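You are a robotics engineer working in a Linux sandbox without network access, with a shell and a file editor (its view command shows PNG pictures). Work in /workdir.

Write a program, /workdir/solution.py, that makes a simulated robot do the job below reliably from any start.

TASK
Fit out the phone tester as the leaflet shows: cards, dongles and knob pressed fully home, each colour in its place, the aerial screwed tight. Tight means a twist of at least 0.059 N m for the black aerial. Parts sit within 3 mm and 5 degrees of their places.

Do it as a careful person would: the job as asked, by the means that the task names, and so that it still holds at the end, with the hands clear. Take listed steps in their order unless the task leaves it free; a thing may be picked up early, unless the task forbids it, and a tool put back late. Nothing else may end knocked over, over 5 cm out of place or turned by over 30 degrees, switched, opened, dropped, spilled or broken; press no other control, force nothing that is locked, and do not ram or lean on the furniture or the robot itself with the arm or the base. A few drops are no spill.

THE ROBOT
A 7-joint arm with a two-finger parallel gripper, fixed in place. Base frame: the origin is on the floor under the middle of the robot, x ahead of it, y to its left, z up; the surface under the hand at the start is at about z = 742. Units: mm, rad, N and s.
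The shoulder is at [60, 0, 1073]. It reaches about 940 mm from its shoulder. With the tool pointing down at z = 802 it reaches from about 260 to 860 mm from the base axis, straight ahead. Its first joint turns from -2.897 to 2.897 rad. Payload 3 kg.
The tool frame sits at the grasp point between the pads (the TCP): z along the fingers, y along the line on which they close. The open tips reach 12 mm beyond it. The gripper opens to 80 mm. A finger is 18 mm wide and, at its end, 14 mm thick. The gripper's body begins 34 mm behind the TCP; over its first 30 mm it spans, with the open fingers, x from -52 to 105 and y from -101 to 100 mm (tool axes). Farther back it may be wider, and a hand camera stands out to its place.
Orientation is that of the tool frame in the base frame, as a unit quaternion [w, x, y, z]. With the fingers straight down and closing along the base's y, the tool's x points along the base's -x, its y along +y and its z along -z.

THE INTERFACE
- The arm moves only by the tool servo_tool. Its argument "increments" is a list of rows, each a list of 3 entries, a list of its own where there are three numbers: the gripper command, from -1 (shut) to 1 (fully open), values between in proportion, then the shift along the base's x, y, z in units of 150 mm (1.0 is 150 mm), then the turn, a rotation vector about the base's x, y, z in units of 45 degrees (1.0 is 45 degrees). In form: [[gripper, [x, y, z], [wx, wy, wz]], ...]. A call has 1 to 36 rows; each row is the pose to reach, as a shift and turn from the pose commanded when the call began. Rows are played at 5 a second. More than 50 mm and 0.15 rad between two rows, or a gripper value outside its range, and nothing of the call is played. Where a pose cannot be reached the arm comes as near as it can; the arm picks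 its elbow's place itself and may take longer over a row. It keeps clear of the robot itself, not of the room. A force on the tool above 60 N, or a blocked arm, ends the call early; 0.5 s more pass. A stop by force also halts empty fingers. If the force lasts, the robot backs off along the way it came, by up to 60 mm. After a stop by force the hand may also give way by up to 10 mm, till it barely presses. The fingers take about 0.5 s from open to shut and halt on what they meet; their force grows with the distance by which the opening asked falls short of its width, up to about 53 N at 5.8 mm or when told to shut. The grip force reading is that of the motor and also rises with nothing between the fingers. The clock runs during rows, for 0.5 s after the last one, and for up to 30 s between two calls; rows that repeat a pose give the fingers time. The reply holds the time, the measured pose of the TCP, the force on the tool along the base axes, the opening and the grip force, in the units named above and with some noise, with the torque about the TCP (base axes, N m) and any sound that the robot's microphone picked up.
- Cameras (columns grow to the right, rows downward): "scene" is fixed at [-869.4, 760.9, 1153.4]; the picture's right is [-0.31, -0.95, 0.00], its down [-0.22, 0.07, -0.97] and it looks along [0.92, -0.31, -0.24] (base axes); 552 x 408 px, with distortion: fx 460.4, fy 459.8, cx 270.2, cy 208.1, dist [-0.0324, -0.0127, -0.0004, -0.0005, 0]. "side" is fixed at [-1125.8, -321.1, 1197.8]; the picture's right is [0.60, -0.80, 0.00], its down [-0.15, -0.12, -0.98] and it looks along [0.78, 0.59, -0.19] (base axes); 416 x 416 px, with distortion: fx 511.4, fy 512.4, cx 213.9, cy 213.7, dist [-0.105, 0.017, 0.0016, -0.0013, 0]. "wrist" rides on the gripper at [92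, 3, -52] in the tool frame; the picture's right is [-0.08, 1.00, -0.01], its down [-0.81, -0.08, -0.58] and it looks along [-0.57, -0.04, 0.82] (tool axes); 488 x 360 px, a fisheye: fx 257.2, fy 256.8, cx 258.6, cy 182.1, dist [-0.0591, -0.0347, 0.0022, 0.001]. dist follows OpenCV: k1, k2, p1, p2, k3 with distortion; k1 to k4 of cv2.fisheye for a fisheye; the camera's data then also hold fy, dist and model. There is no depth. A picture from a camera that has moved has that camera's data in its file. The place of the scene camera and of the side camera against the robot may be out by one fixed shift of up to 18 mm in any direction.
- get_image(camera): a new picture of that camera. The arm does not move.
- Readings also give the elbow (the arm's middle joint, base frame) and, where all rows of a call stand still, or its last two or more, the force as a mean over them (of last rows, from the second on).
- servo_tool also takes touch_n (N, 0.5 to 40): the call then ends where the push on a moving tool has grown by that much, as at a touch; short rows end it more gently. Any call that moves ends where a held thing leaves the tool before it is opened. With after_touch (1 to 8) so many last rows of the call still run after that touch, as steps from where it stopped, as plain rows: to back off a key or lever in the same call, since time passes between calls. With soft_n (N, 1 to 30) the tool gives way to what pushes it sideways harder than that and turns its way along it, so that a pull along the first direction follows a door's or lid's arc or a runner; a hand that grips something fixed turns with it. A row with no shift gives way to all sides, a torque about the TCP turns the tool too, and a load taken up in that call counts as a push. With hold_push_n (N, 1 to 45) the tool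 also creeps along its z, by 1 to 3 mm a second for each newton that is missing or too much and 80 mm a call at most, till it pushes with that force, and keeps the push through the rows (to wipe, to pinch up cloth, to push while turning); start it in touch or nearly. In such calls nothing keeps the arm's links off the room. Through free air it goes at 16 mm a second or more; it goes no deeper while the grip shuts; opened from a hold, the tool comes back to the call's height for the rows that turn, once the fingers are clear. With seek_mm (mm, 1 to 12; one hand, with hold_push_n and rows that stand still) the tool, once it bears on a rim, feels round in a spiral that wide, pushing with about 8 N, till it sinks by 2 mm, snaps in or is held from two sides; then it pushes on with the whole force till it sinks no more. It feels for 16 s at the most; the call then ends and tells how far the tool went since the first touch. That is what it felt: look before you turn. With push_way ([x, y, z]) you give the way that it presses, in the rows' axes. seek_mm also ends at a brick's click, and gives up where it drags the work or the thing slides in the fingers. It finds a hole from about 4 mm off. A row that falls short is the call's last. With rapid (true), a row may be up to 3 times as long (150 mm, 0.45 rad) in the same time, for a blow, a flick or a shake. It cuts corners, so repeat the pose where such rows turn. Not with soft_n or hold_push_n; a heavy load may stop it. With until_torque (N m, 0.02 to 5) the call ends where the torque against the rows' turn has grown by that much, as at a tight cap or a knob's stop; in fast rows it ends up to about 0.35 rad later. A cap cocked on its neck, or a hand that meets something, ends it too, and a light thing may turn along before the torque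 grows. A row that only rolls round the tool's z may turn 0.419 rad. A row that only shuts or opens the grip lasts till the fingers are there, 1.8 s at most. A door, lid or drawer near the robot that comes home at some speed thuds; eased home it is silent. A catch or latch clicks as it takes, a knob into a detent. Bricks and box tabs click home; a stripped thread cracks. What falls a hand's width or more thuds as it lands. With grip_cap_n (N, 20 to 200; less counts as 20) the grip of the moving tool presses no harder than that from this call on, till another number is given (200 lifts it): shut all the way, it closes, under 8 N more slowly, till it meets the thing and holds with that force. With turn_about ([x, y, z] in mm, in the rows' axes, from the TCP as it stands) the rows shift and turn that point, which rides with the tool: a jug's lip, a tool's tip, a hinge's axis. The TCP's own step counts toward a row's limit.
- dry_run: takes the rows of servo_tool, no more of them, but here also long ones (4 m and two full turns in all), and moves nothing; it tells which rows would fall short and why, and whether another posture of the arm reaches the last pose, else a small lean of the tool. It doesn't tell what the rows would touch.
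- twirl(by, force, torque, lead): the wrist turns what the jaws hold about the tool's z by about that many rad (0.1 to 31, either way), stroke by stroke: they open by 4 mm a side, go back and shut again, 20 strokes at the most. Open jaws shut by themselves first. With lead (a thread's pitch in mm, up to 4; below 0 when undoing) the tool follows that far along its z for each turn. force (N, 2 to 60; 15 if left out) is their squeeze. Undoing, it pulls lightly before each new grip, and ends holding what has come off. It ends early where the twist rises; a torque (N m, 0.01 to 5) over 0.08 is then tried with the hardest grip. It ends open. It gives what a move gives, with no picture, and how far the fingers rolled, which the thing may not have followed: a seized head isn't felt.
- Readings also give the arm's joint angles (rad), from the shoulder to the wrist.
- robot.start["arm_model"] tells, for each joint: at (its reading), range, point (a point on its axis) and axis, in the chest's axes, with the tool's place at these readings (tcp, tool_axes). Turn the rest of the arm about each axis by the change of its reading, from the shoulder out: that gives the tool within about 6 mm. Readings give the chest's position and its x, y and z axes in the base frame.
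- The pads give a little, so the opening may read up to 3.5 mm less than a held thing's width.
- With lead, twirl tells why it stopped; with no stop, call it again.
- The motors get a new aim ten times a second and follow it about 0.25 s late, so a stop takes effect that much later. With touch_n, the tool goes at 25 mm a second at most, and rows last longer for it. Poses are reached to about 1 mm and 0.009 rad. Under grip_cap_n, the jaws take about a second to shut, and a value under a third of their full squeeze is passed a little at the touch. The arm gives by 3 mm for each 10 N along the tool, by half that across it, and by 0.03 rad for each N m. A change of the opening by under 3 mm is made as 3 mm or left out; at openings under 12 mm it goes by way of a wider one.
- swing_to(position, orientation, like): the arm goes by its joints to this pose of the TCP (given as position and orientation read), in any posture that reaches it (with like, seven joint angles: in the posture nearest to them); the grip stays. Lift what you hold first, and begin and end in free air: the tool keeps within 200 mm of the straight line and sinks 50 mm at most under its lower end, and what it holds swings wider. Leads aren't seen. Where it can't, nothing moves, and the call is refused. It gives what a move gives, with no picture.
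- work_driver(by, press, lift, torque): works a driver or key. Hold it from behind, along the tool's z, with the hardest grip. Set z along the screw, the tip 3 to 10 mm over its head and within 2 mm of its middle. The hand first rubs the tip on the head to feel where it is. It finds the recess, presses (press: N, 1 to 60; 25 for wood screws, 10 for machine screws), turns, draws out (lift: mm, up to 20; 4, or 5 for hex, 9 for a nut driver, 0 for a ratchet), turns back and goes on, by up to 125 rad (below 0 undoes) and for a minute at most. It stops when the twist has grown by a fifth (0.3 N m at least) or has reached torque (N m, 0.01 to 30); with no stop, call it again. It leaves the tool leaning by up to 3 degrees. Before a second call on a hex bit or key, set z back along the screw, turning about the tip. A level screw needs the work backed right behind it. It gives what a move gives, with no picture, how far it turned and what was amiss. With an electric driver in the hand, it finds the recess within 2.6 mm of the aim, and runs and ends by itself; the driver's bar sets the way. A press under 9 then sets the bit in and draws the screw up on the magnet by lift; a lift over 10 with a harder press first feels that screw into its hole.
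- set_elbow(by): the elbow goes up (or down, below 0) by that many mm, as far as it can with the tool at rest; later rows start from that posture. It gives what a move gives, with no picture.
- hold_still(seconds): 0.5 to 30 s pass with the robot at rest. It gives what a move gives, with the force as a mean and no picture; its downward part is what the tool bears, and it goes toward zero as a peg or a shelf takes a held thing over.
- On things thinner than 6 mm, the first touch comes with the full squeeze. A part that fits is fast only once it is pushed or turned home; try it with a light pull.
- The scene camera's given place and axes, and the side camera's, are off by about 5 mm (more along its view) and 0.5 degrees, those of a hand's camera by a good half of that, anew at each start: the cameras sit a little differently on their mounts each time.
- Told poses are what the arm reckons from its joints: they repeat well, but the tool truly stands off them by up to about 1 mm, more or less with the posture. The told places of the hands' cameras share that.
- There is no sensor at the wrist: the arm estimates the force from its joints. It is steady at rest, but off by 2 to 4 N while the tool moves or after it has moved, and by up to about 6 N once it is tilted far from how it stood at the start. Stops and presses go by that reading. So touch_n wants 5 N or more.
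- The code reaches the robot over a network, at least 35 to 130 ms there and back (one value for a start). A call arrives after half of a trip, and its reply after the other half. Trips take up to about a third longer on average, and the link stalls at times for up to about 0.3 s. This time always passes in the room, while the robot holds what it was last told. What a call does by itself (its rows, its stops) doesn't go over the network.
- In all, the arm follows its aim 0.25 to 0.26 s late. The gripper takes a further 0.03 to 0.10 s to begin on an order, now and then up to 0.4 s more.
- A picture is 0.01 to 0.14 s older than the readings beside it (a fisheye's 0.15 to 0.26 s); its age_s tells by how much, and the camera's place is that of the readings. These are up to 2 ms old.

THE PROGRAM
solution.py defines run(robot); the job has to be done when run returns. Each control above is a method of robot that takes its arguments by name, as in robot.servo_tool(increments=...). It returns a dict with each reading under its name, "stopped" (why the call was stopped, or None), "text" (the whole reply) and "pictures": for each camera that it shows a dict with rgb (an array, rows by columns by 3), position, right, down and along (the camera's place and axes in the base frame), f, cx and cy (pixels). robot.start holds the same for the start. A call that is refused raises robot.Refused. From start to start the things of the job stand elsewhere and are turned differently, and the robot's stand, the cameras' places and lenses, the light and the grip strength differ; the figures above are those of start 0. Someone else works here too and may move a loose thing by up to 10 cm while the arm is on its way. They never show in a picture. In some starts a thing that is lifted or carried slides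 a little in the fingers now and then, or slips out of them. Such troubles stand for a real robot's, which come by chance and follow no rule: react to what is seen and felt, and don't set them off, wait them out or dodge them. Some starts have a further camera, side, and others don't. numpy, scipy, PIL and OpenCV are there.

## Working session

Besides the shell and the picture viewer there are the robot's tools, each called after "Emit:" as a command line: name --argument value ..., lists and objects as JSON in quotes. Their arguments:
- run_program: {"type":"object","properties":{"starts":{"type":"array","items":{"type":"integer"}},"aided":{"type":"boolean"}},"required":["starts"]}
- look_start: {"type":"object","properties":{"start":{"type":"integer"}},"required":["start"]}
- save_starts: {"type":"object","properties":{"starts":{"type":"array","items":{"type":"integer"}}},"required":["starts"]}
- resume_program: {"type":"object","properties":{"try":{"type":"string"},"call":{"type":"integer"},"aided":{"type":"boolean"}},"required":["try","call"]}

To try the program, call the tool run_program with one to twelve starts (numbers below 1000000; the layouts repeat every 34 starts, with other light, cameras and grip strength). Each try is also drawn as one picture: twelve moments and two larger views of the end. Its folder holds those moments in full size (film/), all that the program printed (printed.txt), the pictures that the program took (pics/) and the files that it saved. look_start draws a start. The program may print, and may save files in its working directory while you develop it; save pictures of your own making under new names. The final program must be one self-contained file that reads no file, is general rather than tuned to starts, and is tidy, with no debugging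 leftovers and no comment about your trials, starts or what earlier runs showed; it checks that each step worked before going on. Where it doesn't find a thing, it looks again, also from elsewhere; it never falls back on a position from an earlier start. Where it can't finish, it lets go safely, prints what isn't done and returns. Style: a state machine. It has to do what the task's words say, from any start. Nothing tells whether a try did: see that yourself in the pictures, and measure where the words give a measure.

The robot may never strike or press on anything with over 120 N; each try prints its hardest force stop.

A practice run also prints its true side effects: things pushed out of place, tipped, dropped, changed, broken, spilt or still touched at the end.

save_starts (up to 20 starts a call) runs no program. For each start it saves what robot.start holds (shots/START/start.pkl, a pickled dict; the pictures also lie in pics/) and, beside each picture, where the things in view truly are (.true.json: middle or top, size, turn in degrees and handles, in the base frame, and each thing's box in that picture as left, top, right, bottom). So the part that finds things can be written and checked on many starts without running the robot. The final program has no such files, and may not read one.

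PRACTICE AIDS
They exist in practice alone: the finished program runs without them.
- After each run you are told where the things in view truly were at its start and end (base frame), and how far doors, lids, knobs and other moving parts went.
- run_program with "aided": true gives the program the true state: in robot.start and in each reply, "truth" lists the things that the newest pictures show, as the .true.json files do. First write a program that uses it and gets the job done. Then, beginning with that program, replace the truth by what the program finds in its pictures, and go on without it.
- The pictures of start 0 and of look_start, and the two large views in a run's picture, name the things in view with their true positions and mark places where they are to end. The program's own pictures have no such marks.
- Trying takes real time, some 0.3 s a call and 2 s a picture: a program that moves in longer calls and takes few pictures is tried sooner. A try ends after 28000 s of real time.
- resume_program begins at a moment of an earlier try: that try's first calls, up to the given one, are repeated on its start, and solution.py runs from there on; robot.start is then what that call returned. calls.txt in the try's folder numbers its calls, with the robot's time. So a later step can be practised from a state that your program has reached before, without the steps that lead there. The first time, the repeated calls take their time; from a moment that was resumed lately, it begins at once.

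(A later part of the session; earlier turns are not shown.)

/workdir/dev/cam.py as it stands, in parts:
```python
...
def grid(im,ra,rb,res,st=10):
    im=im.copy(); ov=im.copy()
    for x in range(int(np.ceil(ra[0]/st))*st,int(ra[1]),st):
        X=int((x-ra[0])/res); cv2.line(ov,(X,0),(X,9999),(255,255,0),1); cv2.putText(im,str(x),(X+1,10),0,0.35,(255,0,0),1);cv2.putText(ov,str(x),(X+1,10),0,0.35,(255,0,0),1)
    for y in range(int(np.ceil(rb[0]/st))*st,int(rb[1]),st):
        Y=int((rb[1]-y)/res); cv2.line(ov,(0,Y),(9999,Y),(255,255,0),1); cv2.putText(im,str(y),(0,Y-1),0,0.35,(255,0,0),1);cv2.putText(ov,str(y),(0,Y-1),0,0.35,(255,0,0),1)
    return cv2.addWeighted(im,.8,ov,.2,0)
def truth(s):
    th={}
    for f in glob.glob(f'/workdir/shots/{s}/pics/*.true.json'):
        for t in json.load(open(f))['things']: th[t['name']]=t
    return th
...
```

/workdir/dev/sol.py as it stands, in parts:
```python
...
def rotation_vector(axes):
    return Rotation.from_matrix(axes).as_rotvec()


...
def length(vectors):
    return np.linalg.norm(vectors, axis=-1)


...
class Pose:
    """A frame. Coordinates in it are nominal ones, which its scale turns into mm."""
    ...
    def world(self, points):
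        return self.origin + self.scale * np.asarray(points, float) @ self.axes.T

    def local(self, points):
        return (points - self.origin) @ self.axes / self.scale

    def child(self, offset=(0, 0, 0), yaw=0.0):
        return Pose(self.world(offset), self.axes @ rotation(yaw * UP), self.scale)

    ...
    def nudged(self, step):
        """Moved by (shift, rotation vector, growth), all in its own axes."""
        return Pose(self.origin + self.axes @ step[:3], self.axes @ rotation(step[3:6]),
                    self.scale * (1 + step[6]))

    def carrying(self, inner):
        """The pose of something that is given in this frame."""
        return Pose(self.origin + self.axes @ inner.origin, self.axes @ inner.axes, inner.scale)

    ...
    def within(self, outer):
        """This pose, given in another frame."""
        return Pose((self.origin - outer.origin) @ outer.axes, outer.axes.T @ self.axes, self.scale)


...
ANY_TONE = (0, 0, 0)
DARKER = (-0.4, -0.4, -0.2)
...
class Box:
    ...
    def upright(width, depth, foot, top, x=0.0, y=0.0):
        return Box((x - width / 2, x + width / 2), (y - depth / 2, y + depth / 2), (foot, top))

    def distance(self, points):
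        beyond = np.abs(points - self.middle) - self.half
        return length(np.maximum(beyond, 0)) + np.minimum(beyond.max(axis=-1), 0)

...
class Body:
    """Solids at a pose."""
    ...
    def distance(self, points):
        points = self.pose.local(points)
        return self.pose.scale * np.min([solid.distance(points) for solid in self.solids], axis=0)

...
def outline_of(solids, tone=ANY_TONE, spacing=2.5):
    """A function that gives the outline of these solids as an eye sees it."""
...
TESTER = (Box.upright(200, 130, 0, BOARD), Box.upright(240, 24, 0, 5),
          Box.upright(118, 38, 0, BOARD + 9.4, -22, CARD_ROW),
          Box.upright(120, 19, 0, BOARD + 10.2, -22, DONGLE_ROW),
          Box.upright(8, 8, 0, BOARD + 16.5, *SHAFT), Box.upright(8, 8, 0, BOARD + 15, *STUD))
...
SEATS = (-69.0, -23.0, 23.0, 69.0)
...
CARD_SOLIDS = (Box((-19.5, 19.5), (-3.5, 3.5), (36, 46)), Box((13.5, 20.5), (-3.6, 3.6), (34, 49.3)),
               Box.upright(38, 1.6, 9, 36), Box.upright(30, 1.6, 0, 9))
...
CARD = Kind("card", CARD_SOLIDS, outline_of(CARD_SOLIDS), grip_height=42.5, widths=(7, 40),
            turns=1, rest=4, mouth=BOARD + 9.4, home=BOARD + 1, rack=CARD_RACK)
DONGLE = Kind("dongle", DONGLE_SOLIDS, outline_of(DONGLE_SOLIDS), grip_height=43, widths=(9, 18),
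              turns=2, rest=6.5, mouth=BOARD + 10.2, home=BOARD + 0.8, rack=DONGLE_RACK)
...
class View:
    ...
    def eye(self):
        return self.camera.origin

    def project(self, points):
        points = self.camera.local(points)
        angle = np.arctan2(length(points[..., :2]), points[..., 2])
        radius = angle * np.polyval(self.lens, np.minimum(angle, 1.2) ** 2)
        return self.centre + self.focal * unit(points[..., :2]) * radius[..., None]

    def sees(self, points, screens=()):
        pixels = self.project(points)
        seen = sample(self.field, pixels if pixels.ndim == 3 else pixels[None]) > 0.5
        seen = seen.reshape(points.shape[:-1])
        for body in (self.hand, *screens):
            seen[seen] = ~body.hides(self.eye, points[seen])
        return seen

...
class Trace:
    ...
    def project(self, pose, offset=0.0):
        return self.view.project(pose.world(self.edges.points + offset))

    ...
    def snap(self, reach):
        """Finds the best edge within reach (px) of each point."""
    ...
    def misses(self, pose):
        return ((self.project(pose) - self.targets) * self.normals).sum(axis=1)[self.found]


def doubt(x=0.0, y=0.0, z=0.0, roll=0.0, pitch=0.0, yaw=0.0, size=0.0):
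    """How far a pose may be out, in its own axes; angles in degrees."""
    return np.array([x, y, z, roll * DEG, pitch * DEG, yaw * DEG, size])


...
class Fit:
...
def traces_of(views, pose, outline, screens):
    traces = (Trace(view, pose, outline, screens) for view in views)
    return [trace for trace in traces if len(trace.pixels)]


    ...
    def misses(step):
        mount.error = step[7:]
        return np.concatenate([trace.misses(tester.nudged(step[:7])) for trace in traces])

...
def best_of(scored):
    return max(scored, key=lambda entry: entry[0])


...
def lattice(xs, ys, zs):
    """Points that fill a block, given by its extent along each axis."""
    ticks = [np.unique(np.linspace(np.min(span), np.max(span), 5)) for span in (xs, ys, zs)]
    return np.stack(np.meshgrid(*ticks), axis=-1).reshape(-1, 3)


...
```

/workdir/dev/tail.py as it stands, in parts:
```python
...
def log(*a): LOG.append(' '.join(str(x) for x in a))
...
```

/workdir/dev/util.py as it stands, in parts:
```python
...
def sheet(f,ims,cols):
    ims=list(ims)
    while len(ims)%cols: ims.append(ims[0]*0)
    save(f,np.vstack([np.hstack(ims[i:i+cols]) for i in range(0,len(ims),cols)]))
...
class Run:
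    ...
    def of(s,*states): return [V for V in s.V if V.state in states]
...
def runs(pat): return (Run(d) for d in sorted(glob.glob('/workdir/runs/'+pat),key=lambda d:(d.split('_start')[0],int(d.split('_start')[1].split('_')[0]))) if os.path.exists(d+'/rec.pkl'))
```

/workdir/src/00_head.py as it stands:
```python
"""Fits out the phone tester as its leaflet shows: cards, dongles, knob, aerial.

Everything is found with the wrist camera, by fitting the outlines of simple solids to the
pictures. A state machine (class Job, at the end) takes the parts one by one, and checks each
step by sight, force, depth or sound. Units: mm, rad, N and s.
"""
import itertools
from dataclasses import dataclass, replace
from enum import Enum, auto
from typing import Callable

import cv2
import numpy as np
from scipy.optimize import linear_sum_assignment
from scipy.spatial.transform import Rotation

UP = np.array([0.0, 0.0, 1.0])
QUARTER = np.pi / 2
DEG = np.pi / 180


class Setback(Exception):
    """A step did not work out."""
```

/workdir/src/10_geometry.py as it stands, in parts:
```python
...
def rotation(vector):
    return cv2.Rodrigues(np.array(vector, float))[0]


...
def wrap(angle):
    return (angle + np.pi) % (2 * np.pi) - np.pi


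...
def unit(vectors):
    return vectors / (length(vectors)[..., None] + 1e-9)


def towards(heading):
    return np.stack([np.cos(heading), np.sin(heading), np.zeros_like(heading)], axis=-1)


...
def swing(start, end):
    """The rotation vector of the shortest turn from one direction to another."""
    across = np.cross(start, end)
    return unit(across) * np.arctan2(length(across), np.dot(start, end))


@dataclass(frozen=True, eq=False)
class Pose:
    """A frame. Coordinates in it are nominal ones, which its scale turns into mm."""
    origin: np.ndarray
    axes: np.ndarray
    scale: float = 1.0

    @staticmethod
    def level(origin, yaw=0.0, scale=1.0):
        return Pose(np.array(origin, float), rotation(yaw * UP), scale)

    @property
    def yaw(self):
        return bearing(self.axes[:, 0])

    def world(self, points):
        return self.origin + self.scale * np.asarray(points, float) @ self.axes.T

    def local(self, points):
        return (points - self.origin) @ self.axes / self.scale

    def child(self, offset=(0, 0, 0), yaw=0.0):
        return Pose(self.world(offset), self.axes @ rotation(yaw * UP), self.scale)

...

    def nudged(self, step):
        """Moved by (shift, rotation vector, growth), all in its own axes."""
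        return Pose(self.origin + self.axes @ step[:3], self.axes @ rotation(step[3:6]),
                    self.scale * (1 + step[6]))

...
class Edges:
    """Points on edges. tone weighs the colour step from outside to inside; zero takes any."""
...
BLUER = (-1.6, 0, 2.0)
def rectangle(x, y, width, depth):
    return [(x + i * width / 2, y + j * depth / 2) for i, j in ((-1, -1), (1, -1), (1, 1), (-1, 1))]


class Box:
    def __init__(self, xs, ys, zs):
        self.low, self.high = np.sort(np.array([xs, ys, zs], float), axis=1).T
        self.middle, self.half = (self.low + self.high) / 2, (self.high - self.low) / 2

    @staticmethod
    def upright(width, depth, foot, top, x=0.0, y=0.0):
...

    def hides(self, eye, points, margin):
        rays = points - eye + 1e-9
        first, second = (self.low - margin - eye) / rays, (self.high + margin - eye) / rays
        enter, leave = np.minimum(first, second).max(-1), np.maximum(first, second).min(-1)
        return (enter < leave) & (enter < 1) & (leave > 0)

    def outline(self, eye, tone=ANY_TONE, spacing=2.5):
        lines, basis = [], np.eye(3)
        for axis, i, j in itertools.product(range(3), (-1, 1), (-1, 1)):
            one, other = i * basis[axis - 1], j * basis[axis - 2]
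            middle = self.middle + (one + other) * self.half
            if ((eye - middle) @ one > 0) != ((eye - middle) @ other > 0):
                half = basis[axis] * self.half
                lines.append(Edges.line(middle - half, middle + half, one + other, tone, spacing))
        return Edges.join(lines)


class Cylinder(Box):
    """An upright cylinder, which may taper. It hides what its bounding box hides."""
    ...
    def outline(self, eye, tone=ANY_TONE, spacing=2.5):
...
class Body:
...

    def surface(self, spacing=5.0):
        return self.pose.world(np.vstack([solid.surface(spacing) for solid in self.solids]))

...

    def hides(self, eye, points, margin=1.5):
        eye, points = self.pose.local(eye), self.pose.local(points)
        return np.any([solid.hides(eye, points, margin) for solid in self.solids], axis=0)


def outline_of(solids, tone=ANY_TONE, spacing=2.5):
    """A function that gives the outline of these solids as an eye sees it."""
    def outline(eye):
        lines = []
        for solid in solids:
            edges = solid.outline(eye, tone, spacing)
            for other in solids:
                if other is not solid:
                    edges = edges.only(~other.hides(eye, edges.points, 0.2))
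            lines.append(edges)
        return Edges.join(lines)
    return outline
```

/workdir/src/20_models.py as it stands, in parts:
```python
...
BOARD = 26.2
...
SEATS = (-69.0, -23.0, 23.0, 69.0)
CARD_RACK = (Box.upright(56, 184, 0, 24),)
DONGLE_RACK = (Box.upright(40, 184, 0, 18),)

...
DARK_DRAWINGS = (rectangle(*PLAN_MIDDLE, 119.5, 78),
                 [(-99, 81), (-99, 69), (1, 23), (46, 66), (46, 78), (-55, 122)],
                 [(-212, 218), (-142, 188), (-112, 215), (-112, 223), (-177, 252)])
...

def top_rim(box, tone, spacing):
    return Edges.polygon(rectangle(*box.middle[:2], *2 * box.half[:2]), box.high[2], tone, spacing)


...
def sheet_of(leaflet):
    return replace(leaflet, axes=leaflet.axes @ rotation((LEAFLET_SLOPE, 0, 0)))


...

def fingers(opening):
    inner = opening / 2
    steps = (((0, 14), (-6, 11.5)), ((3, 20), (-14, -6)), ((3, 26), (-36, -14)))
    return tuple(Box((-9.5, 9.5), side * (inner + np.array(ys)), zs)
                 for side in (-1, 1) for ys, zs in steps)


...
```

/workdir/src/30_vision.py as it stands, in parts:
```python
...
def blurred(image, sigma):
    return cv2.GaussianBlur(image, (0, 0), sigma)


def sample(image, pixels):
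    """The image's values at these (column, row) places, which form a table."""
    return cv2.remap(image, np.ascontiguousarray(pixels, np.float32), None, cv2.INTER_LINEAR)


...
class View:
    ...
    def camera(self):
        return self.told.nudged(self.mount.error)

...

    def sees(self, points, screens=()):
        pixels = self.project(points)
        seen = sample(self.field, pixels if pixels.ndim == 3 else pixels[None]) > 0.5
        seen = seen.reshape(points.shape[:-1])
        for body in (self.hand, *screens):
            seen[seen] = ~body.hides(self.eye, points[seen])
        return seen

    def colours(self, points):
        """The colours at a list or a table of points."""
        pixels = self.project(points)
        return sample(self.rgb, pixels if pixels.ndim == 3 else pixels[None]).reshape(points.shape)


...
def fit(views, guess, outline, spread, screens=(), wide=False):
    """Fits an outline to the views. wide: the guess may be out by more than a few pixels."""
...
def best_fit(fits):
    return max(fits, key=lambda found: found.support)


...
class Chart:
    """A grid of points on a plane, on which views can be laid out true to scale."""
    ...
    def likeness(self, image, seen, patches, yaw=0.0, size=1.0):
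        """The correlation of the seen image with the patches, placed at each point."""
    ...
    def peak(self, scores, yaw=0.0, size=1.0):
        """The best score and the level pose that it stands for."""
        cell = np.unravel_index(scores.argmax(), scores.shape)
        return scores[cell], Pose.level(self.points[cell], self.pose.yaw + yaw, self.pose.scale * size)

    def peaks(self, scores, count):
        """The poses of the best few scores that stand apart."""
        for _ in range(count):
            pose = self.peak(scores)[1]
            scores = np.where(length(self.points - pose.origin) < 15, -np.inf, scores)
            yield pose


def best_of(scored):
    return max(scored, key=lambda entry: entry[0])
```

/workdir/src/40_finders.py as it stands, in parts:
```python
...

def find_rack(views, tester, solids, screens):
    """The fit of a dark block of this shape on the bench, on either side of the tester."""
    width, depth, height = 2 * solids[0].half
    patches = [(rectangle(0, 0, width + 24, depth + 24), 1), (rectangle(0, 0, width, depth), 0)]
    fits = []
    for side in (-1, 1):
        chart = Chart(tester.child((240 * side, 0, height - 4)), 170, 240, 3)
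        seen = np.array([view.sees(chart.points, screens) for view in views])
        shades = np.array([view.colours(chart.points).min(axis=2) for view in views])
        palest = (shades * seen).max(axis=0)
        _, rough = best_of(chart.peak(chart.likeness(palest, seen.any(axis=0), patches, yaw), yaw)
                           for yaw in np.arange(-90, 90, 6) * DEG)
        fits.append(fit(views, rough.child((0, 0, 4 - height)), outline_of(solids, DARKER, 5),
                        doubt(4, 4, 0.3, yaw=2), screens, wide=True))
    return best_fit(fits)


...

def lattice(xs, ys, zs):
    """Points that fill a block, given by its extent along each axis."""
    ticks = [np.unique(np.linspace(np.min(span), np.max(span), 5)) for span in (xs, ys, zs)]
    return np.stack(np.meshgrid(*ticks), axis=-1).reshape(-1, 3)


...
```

View /workdir/v/a.png

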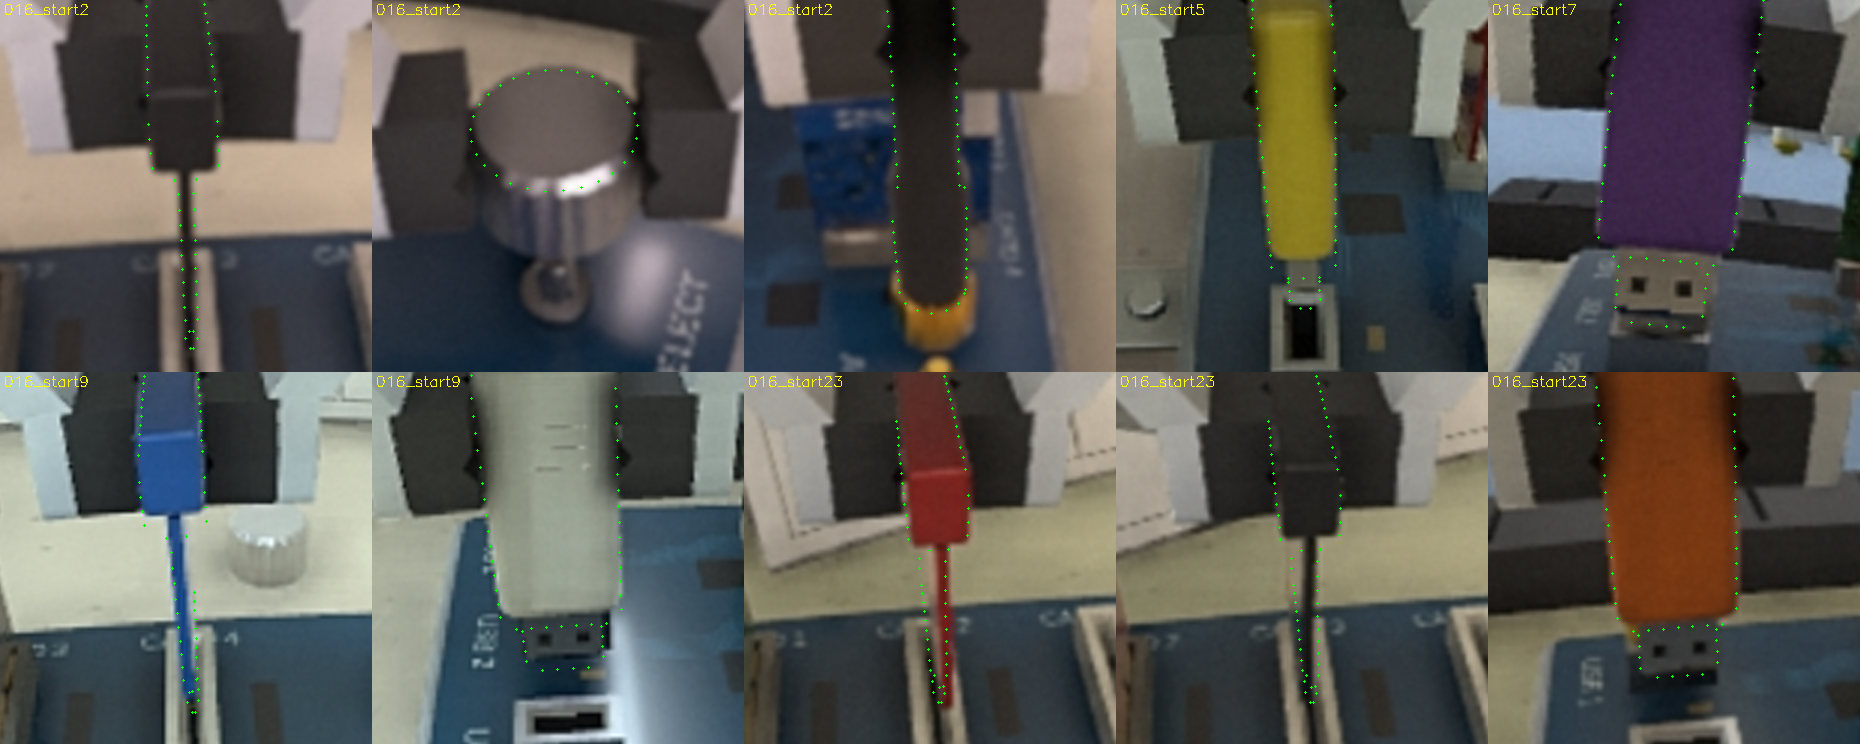

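```bash
cd /workdir/dev; cat > dims.py <<'E'
from util import *
RS=list(runs('01[56]_*'))
def instances(kind):
    for R in RS:
        s=R.tester.scale
        def pose(t,like): return Pose(np.array(t['centre'])-like.axes[:,2]*s*(25 if kind is DONGLE else 24.6),like.axes,s)
        seen=set()
        for V in R.V:
            if V.kind is not kind or V.part not in V.truth or V.truth[V.part]['tilt']>1: continue
            t=V.truth[V.part]
            if V.state=='PICK' and R.name[9:]!='4': yield [V]+R.of('SURVEY'),pose(t,V.pose),[Body(R.racks[kind.name],kind.rack)]
            elif V.held and V.part not in seen: seen.add(V.part); yield [V],pose(t,V.tool.carrying(V.held)),[]
            elif V.state=='INSERT' and not V.held and length(V.home.world((0,0,25))-t['centre'])<3: yield [V]+R.of('FINISH'),V.home,[Body(R.tester,TESTER)]
def rack_instances(kind):
    for R in RS:
        T=R.tester; P=T.child(((-190 if kind is CARD else 180)/T.scale,-20/T.scale,0))
        yield R.of('SURVEY'),P,[Body(T,TESTER)]+[Body(P.child((0,y,kind.rest)),kind.solids) for y in SEATS]
def solve(inst,solids,tone=ANY_TONE):
    inst=[list(i) for i in inst]; prior=[i[1] for i in inst]; sp=doubt(.6,.6,.6,.5,.5,.5)
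    for reach in (6,4,3,2,1.5):
        ol=outline_of(solids,tone); n=6*len(solids); H=np.eye(n)*.5; g=np.zeros(n)
        for it,P0 in zip(inst,prior):
            Vs,P,scr=it; J=[];r=[]
            for t in traces_of(Vs,P,ol,scr):
                t.snap(reach); m=t.misses(P); p=t.edges.points; cols=[]
                for b in solids:
                    on=np.abs(b.distance(p))<1e-6
                    for a in range(3):
                        for f in (b.low[a],b.high[a]):
                            off=(on&(np.abs(p[:,a]-f)<1e-6))[:,None]*np.eye(3)[a]*.01
                            cols.append(((t.project(P,off)-t.project(P))*t.normals).sum(1)[t.found]/.01)
                cols+=[(t.misses(P.nudged(w*.01))-m)/.01 for w in np.diag(sp)[:6]]
                J.append(np.array(cols).T); r.append(m)
            if not J: continue
            J=np.vstack(J); r=np.concatenate(r); w=.5/(1+(r/(reach/3))**2); A=J.T@(J*w[:,None]); b=J.T@(w*r)
            d=P.within(P0); A[n:,n:]+=np.eye(6); b[n:]+=np.r_[d.origin,rotation_vector(d.axes)]/sp[:6]
            K=np.linalg.inv(A[n:,n:]); H+=A[:n,:n]-A[:n,n:]@K@A[n:,:n]; g+=b[:n]-A[:n,n:]@K@b[n:]
            it[1]=P.nudged(np.r_[-K@b[n:],0]*sp)
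        d=-np.linalg.solve(H,g).reshape(-1,3,2)
        solids=[Box(*(np.array([b.low,b.high]).T+e)) for b,e in zip(solids,d)]
    for b in solids: print('   ',np.array([b.low,b.high]).T.ravel())
    print('  mean shift',np.mean([i[1].within(p).origin for i,p in zip(inst,prior)],0))
print('card'); solve(instances(CARD),CARD_SOLIDS)
print('dongle'); solve(instances(DONGLE),(Box.upright(17.6, 8.6, 12, 49.5), Box.upright(12, 4.5, 0, 12)))
for k in (CARD,DONGLE): print('rack'); solve(rack_instances(k),k.rack,DARKER)
E
time python3 dims.py
```

```text
card
    [-20.58  20.7   -3.48   3.32  40.03  48.55]
    [13.19 19.9  -3.69  3.56 37.7  50.06]
    [-19.44  19.69  -0.94   0.83   8.69  38.91]
    [-15.02  14.34  -0.57   0.63   1.64   9.  ]
  mean shift [ 0.01 -0.02 -0.01]
dongle
    [-8.86  8.67 -4.28  3.84 10.67 48.74]
    [-5.97  6.13 -2.37  2.17  0.75 12.  ]
  mean shift [-0.    0.02 -0.01]
rack
    [-27.89  27.71 -91.8   91.84   0.86  24.4 ]
  mean shift [ 0.   -0.01  0.01]
rack
    [-19.93  19.71 -91.57  91.84   0.83  16.21]
  mean shift [ 0.01  0.   -0.02]
real	0m25.353s
user	0m23.505s
sys	0m1.009s
```

```bash
cd /workdir/dev; cat >> util.py <<'E'
from cam import grid
def orth(V,P,ra,rb,res,y=0,st=10):
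    A,B=np.meshgrid(np.arange(ra[0],ra[1],res),np.arange(rb[1],rb[0],-res))
    im=cv2.remap(V.rgb,V.project(P.world(np.stack([A,A*0+y,B],-1))).astype(np.float32),None,cv2.INTER_CUBIC)
    return grid((255*(np.clip(im,0,255)/255)**.7).astype(np.uint8),ra,rb,res,st)
E
cat > t12.py <<'E'
from util import *
ims=[]
R=next(runs('015_start8'))
homes={n:Pose(**h) for k,n,h,p,f in R.d['parts']}
for n,w in (('green card',3.5),('blue card',3.5),('yellow dongle',4.3),('purple dongle',4.3)):
    P=homes[n]; c=[]
    for V in R.V:
        if n in V.truth and length(P.world((0,0,25))-V.truth[n]['centre'])<3:
            e=P.local(V.eye)-(0,0,35); scr=[Body(h,CARD_SOLIDS) for m,h in homes.items() if m!=n and m in V.truth and length(h.world((0,0,25))-V.truth[m]['centre'])<30]
            if V.sees(P.world(lattice((-8,20) if 'card' in n else (-8,8),0,(14,50))),scr).mean()>.8: c.append((abs(e[1])/length(e)**2,V,e))
    if c:
        _,V,e=best_of(c); print(n,e); ims.append(orth(V,P,(-28,28),(-4,60),.125,np.sign(e[1])*w,5))
sheet('../v/a.png',ims,4)
E
rm ../v/a.png; python3 t12.py
```

```text
green card [ 18.12 194.52  66.88]
blue card [-62.86 -95.1   39.28]
yellow dongle [-86.53 -86.63 174.59]
purple dongle [  0.62 -96.29  61.28]
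```

View /workdir/v/a.png

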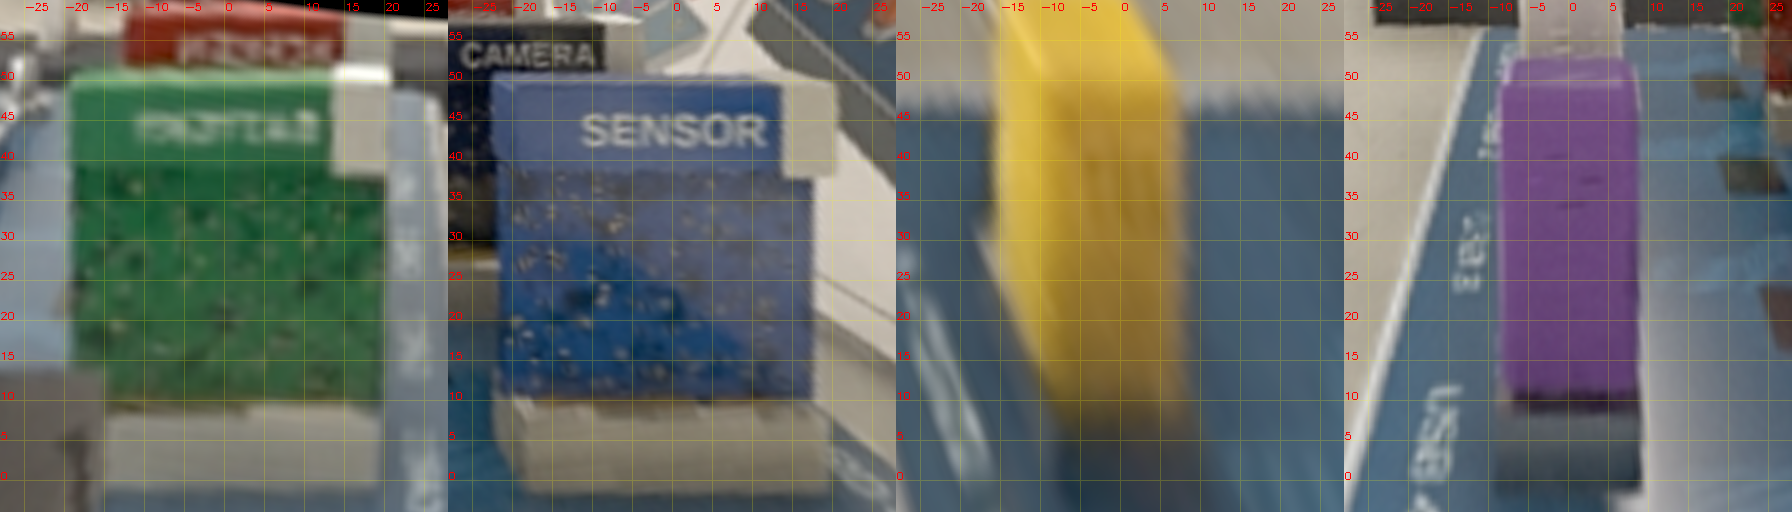

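```bash
cd /workdir && python3 - <<'E'
def edit(p,*pairs):
    s=open(p).read()
    for a,b in pairs:
        if isinstance(a,tuple): i=s.index(a[0]); j=s.index(a[1],i) if a[1] else len(s); s=s[:i]+b+s[j:]
        else: assert a in s,a; s=s.replace(a,b)
    open(p,'w').write(s)
import inspect
open('dev/ed.py','w').write('''def edit(p,*pairs):
    import glob
    p=glob.glob('/workdir/src/'+p+'*')[0] if p.isdigit() else p
    s=open(p).read()
    for a,b in pairs:
        if isinstance(a,tuple): i=s.index(a[0]); j=s.index(a[1],i) if a[1] else len(s); s=s[:i]+b+s[j:]
        else: assert a in s,a; s=s.replace(a,b)
    open(p,'w').write(s)
''')
edit('src/00_head.py',("import itertools\n","import itertools\nfrom collections import Counter\n"),("from typing","from functools import lru_cache\nfrom typing"),
 ("from scipy.optimize","from scipy.ndimage import gaussian_filter\nfrom scipy.optimize"))
edit('src/10_geometry.py',
 ('''    def world(self''','''    @property
    def tilt(self):
        return length(swing(UP, self.axes[:, 2])) if self.axes[2, 2] > -0.99 else np.pi

    def world(self'''),
 ('''    def nudged(self''','''    def turned(self, vector, about):
        turn = rotation(vector)
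        return Pose(about + turn @ (self.origin - about), turn @ self.axes, self.scale)

    def nudged(self'''),
 ('''(self.high - self.low) / 2
''','''(self.high - self.low) / 2
        self.corners = np.array(list(itertools.product(xs, ys, zs)), float)
'''),
 (('    def hides(self, eye, points, margin):','    def outline(self, eye, tone'),'''    def entry(self, eye, rays, margin=0.0):
        """The multiple of each ray at which it meets the box; infinite if it misses."""
        rays = rays + 1e-9
        first, second = (self.low - margin - eye) / rays, (self.high + margin - eye) / rays
        enter, leave = np.minimum(first, second).max(-1), np.maximum(first, second).min(-1)
        return np.where((enter < leave) & (leave > 0), enter, np.inf)

    def hides(self, eye, points, margin):
        return self.entry(eye, points - eye, margin) < 1

'''),
 ('''    def surface(self, spacing=5.0):''','''    def corners(self):
        return self.pose.world(np.vstack([solid.corners for solid in self.solids]))

    def surface(self, spacing=5.0):'''),
 (('    def hides(self, eye, points, margin=1.5):','\n\ndef outline_of'),'''    def entry(self, eye, rays, margin=0.0):
        eye, rays = self.pose.local(eye), rays @ self.pose.axes / self.pose.scale
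        return np.min([solid.entry(eye, rays, margin) for solid in self.solids], axis=0)

    def hides(self, eye, points):
        return self.entry(eye, points - eye, 1.5) < 1
'''))
edit('src/20_models.py',("Box.upright(40, 184, 0, 18)","Box.upright(39.7, 183.5, 0, 16.5)"),("Box.upright(56, 184, 0, 24)","Box.upright(55.7, 183.6, 0, 24.3)"),
 (('@dataclass(frozen=True, eq=False)\nclass Kind','def top_rim'),'''# Colours as they look where paper is (235, 235, 235).
CARD_COLOURS = {"green": (53, 105, 70), "red": (140, 56, 58),
                "black": (52, 53, 55), "blue": (58, 84, 145)}
DONGLE_COLOURS = {"yellow": (200, 172, 60), "orange": (198, 104, 54),
                  "white": (215, 215, 210), "purple": (98, 66, 140)}
BLACK, WHITE, GOLD, STEEL = (45, 45, 46), (215, 215, 205), (175, 130, 50), (170, 172, 180)


@dataclass(frozen=True, eq=False)
class Kind:
    """A kind of part. It stands along z, and is widest along x; a card's tab is at +x."""
    name: str
    solids: tuple
    paints: tuple        # of the solids; None is the part's own colour
    outline: Callable
    grip: float          # height of the grasp point over the foot of a part that stands,
    fallen_grips: tuple  # and of one that has fallen over
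    widths: tuple        # between the jaws, when they close along y and along x
    turns: int           # in so many equal turns it fits its place
    rest: float          # height of its foot over the bench where it waits,
    mouth: float         # where it first meets its place on the tester,
    home: float          # and where it is fully home
    rack: tuple = ()

    @property
    def top(self):
        return self.solids[0].high[2]

    @property
    def middle(self):
        return self.top / 2 * UP

    @property
    def is_round(self):
        return self.widths[0] == self.widths[1]


def ring(radius, height, tone, count):
    ways = towards(np.linspace(0, 2 * np.pi, count, endpoint=False))
    return Edges.of(radius * ways + height * UP, np.cross(UP, ways), ways, tone)


def knob_outline(_eye):
    """The knob's side mirrors the bench, but its top is bluer."""
    return ring(10.2, 15.7, BLUER, 30)


CARD_SOLIDS = (Box.upright(40.2, 6.9, 39.3, 48.8), Box((13.3, 20.2), (-3.7, 3.7), (38, 49.6)),
               Box.upright(39.4, 1.6, 9, 39.3), Box.upright(30, 1.6, 0, 9))
DONGLE_SOLIDS = (Box.upright(17.5, 8.2, 10.8, 48.9), Box.upright(12, 4.5, 0, 10.8))
AERIAL_SOLIDS = (Cylinder(4.6, 31, 77, 3.8), Cylinder(5.7, 9, 31), Cylinder(6.8, 0, 9))

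CARD = Kind("card", CARD_SOLIDS, (None, WHITE, None, GOLD), outline_of(CARD_SOLIDS),
            grip=44.5, fallen_grips=(44,), widths=(7, 40), turns=1,
            rest=4.3, mouth=BOARD + 9.4, home=BOARD + 1, rack=CARD_RACK)
DONGLE = Kind("dongle", DONGLE_SOLIDS, (None, STEEL), outline_of(DONGLE_SOLIDS),
              grip=43, fallen_grips=(38, 28), widths=(9, 18), turns=2,
              rest=6.5, mouth=BOARD + 10.2, home=BOARD + 1, rack=DONGLE_RACK)
KNOB = Kind("knob", (Cylinder(11, 0, 16),), (STEEL,), knob_outline,
            grip=17.5, fallen_grips=(11,), widths=(21.5, 21.5), turns=24,
            rest=0, mouth=BOARD + 16.5, home=BOARD + 4.5)
AERIAL = Kind("aerial", AERIAL_SOLIDS, (BLACK, BLACK, GOLD), outline_of(AERIAL_SOLIDS[:2], DARKER),
              grip=68, fallen_grips=(42, 56, 68), widths=(8.5, 8.5), turns=24,
              rest=5, mouth=BOARD + 15, home=BOARD + 6)
THREAD_START = BOARD + 8.8
THREAD_PITCH = 0.7


'''),
 ("def fingers(opening):","@lru_cache\ndef fingers(opening):"))
edit('src/30_vision.py',
 ('''    def sees(self''','''    def rays(self):
        """The direction in which each pixel looks."""
        offsets = (np.dstack(np.indices(self.field.shape)[::-1]) - self.centre) / self.focal
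        angles = np.linspace(0, 1.2, 200)
        angle = np.interp(length(offsets), angles * np.polyval(self.lens, angles ** 2), angles)
        return np.dstack([unit(offsets) * np.sin(angle)[..., None], np.cos(angle)]) @ self.camera.axes.T

    def sees(self'''))
edit('src/40_finders.py',
 (('def find_rack','def lattice'),'''def find_rack(views, tester, kind, screens):
    """The fit of the dark block in which parts of this kind stand."""
    width, depth, height = 2 * kind.rack[0].half
    patches = [(rectangle(0, 0, width + 24, depth + 24), 1), (rectangle(0, 0, width, depth), 0)]
    chart = Chart(tester.child((0, 0, height - 4)), 380, 260, 3)
    seen = np.array([view.sees(chart.points, screens) for view in views])
    shades = np.array([view.colours(chart.points).min(axis=2) for view in views])
    shade = (shades * seen).sum(axis=0) / np.maximum(seen.sum(axis=0), 1)
    yaws = np.arange(-90, 90, 5) * DEG
    scores = np.array([chart.likeness(shade, seen.any(axis=0), patches, yaw) for yaw in yaws])
    fits = []
    for cell, rough in chart.peaks(scores.max(axis=0), 5, 40):
        rough = rough.child((0, 0, 4 - height), yaws[scores.argmax(axis=0)[cell]])
        parts = [Body(rough.child((0, y, kind.rest)), kind.solids) for y in SEATS]
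        fits.append(fit(views, rough, outline_of(kind.rack, DARKER, 5), doubt(4, 4, yaw=2),
                        screens + parts, wide=True))
    return best_fit(fits)


def find_leaflet(view, tester):
    """The fit of the leaflet, which stands behind the tester, by its dark drawings."""
    patches = [(rectangle(0, 145, 440, 270), 1)] + [(corners, 0) for corners in DARK_DRAWINGS]
    bench, scored = tester.origin[2], []
    for back, yaw in itertools.product(range(60, 286, 25), np.arange(-24, 25, 8) * DEG):
        stand = replace(tester, scale=1.0).child((0, back, 0), yaw)
        chart = Chart(sheet_of(stand).child((0, 138, 0)), 420, 156, 6)
        shade, seen = view.colours(chart.points).mean(axis=2), view.sees(chart.points)
        on_bench = np.abs(chart.points[..., 2] - bench) < 16
        scored += [chart.peak(chart.likeness(shade, seen, patches, 0, size) * on_bench, 0, size)
                   for size in (0.85, 0.93, 1.01, 1.09)]
    _, rough = best_of(scored)
    stretch = (bench - view.eye[2]) / (rough.origin[2] - view.eye[2])
    rough = Pose(view.eye + stretch * (rough.origin - view.eye), rough.axes, rough.scale * stretch)
    return fit([view], rough, leaflet_outline, doubt(5, 5, 1, yaw=3, size=0.03), wide=True)


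def disc_scores(views, chart, radius, tone, screens):
    """For each point of a chart, how well the views agree on a disc of this tone there."""
    total, weight = 0.0, 16.0
    for view in views:
        image = blurred(view.colours(chart.points) @ np.float32(tone), 0.7)
        seen = view.sees(chart.points, screens)
        for way in towards(np.arange(0, 360, 22.5) * DEG)[:, :2] / chart.cell:
            inner, outer = (np.round(way * (radius + side)).astype(int) for side in (-2, 2))
            step = np.roll(image, inner, (0, 1)) - np.roll(image, outer, (0, 1))
            counts = np.roll(seen, outer, (0, 1))
            total, weight = total + counts * step / (np.abs(step) + 10), weight + counts
    return total / weight


def find_knob(views, tester, screens):
    """The fit of the knob, standing on the bench."""
    chart = Chart(tester.child(KNOB.top * UP), 420, 300, 1.5)
    scores = disc_scores(views, chart, 10.2, BLUER, screens)
    return best_fit(fit(views, rough.child(-KNOB.top * UP), KNOB.outline, doubt(2, 2), screens)
                    for _, rough in chart.peaks(scores, 3, 15))


def find_aerial(views, tester, screens):
    """The fit of the aerial, a dark rod, upright on its stand."""
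    charts = [Chart(tester.child(height * UP), 400, 280, 2.5) for height in (25, 40, 55, 70)]
    scores = sum(disc_scores(views, chart, 5.5, DARKER, screens) for chart in charts)
    return best_fit(fit(views, rough.child((AERIAL.rest - 25) * UP), AERIAL.outline, doubt(2, 2),
                        screens, wide=True) for _, rough in charts[0].peaks(scores, 3, 15))


COLOUR_BINS = (40, 40, 20)


def colour_bins(rgb):
    """Sorts colours by their redness, blueness and brightness."""
    red, green, blue = np.moveaxis(np.log(rgb + 20), -1, 0)
    bins = (14 * (red - green) + 18, 14 * (blue - green) + 22, 2.5 * (red + green + blue) - 23)
    return np.ravel_multi_index([values.astype(int) for values in bins], COLOUR_BINS, mode="clip")


def colour_odds(bins):
    """The logarithm of how common each colour is among these."""
    counts = np.bincount(bins, minlength=np.prod(COLOUR_BINS)).reshape(COLOUR_BINS)
    return np.log(gaussian_filter(counts / len(bins), 0.6).ravel() + 2e-4)


def paint_odds(colour, draws):
    """The colour odds of a paint, in any shade and with some sheen."""
    shade, sheen = draws.uniform(0.45, 1.35, (4000, 1)), 50 * draws.uniform(size=(4000, 1)) ** 3 - 6
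    return colour_odds(colour_bins(np.clip(colour * shade * draws.normal(1, 0.05, (4000, 3)) + sheen, 0, 255)))


class Hull:
    """For each cell of a block over the bench, the evidence that each of some paints fills it:
    that all views show that paint there, rather than what is known to lie behind."""
    HEIGHT = 120.0

    def __init__(self, views, bench, half_width, cell, paints, bodies):
        self.cell, self.corner = cell, bench - (half_width, half_width, 2 * cell)
        across = int(2 * half_width / cell)
        self.shape = (across, across, int(self.HEIGHT / cell))
        self.points = self.corner + cell * np.stack(np.indices(self.shape), -1).reshape(across, -1, 3)
        odds = [paint_odds(paint, np.random.default_rng(0)) for paint in paints]
        total, weight = -0.5, 0.5
        for view in views:
            evidence, depth = self.evidence(view, bench[2], odds, bodies)
            pixels = view.project(self.points)
            seen = length(self.points - view.eye) < sample(depth, pixels) + cell / 2
            total = total + np.array([sample(image, pixels) * seen for image in evidence])
            weight = weight + seen
        self.values = (total / weight).reshape(len(paints), -1)

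    @staticmethod
    def evidence(view, bench_height, odds, bodies):
        """For each paint, a picture of the evidence for it; and how far each pixel sees."""
        rays, bins = view.rays(), colour_bins(blurred(view.rgb, 0.6))
        depths = np.array([(bench_height - view.eye[2]) / np.minimum(rays[..., 2], -0.01)]
                          + [body.entry(view.eye, rays) for body in bodies])
        free = (view.field > 0) & np.isinf(view.hand.entry(view.eye, rays, 1.5))
        behind, usual = depths.argmin(axis=0), np.zeros(bins.shape)
        for thing in np.unique(behind[free]):
            shown = free & (behind == thing)
            usual[shown] = colour_odds(bins[shown])[bins[shown]]
        return ([np.float32(np.clip(paint[bins] - usual, -2.5, 1.5)) for paint in odds],
                np.float32(depths.min(axis=0) * free))

    def score(self, points, paints):
        cells = np.moveaxis(np.round((points - self.corner) / self.cell).astype(int), -1, 0)
        return self.values[paints, np.ravel_multi_index(cells, self.shape, mode="clip")].mean(axis=-1)

    def best_pose(self, kind, size):
        """The best score and pose for a part whose solids have the paints, by breeding poses."""
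        draws = np.random.default_rng(0)
        samples = [solid.middle + solid.half * draws.uniform(-0.85, 0.85, (int(3 * length(solid.half)), 3))
                   for solid in kind.solids]
        paints = np.repeat(np.arange(len(samples)), [len(some) for some in samples])
        offsets = size * (np.vstack(samples) - kind.middle)
        likely = np.argsort(-gaussian_filter(self.values[0].reshape(self.shape), 1).ravel())[:1500]
        middles, turns = self.points.reshape(-1, 3)[likely], Rotation.random(1500, random_state=0)
        for shake, keep in zip(np.geomspace(8, 0.3, 12), np.geomspace(800, 20, 12).astype(int)):
            parents = draws.integers(len(middles), size=6000)
            flips = np.eye(12, 3)[draws.integers(12, size=6000)] * np.pi
            middles = middles[parents] + draws.normal(0, shake, (6000, 3))
            turns = (turns[parents] * Rotation.from_rotvec(flips)
                     * Rotation.from_rotvec(draws.normal(0, shake / 20, (6000, 3))))
            scores = self.score(middles[:, None] + offsets @ turns.inv().as_matrix(), paints)
            best = np.argsort(-scores)[:keep]
            middles, turns = middles[best], turns[best]
        return scores.max(), Pose(middles[0], turns[0].as_matrix(), size).child(-kind.middle)


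'''))
edit('src/30_vision.py',(('    def peaks(','\n\ndef best_of'),'''    def peaks(self, scores, count, apart):
        """The cells and poses of the best few scores that stand so far apart."""
        for _ in range(count):
            cell = np.unravel_index(scores.argmax(), scores.shape)
            scores = np.where(length(self.points - self.points[cell]) < apart, -np.inf, scores)
            yield cell, replace(self.pose, origin=self.points[cell])
'''))
E
dev/build.sh dev/tail.py; cd dev; cat > t9.py <<'E'
from util import *
for R in runs(sys.argv[1]):
    S=R.of('SURVEY','READ'); T=R.tester; o=[]; B=[Body(T,TESTER)]; t=time.time()
    for k in (CARD,DONGLE):
        f=find_rack(S,T,k,B); o+=[(T.local(f.pose.origin)*T.scale).round(1)[:2],round(wrap(f.pose.yaw-T.yaw)/DEG,1),round(f.support,2)]
        B+=[Body(f.pose,k.rack)]+[Body(f.pose.child((0,y,k.rest)),k.solids) for y in SEATS]
    for n,F in (('knob',find_knob),('aerial',find_aerial)):
        f=F(S,T,B); o+=[n,(f.pose.origin-R.truth0[n]['centre'])[:2].round(1),round(f.support,2)]
    print(R.name,*o,round(time.time()-t))
E
python3 t9.py '016_*'
```

```text
016_start0 [-189.9  -19.8] -0.0 1.0 [179.8 -19.8] -0.1 0.94 knob [0.8 0.4] 0.86 aerial [ -24. -155.] 0.0 17
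016_start1 [-190.4  -19.9] -0.1 1.0 [180.1 -19.8] -0.0 0.98 knob [ 0.3 -0.9] 0.93 aerial [ -32.4 -153.9] 0.0 16
016_start2 [-191.1  -19.9] -0.1 0.99 [180.7 -19.9] 0.2 0.86 knob [ 0.2 -1.1] 0.88 aerial [-128.5  -69.3] 0.5 16
016_start3 [-190.1  -19.8] -0.1 1.0 [179.6 -19.9] -0.1 0.98 knob [-1.2 -0.5] 0.9 aerial [-0.   0.7] 0.87 17
016_start4 [-190.6  -19.9] -0.0 0.99 [180.3 -19.9] 0.0 1.0 knob [0.2 0.1] 0.95 aerial [-133.6  -39.5] 0.2 15
016_start5 [-190.9  -20. ] -0.0 1.0 [180.7 -19.9] 0.0 1.0 knob [-0.6 -0.2] 0.97 aerial [-0.2  0.1] 0.78 16
016_start7 [-190.7  -19.9] -0.1 1.0 [180.1 -19.8] 0.0 1.0 knob [-0.3 -0.2] 0.8 aerial [-0.   0.5] 0.84 16
016_start9 [-190.4  -20. ] -0.2 1.0 [180.2 -19.9] 0.1 0.96 knob [ 0.3 -1.2] 0.87 aerial [ -49.5 -142. ] 0.0 15
016_start13 [-190.3  -20. ] 0.0 0.96 [180.2 -19.6] -0.0 0.93 knob [0.4 0.5] 0.96 aerial [0.4 0.1] 0.86 15
016_start20 [-190.3  -20. ] -0.0 0.99 [180.1 -19.7] 0.2 0.94 knob [-0.4 -0.9] 0.83 aerial [ 0.4 -0. ] 0.85 17
016_start22 [-190.4  -20.1] -0.1 0.99 [180.3 -19.9] 0.1 0.99 knob [-0.1 -0.1] 0.89 aerial [ 0.2 -0.5] 0.73 15
016_start23 [-190.7  -20. ] -0.0 0.99 [180.2 -19.8] -0.0 1.0 knob [-0.3  0.1] 0.93 aerial [-0.1 -0.8] 0.81 17
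```

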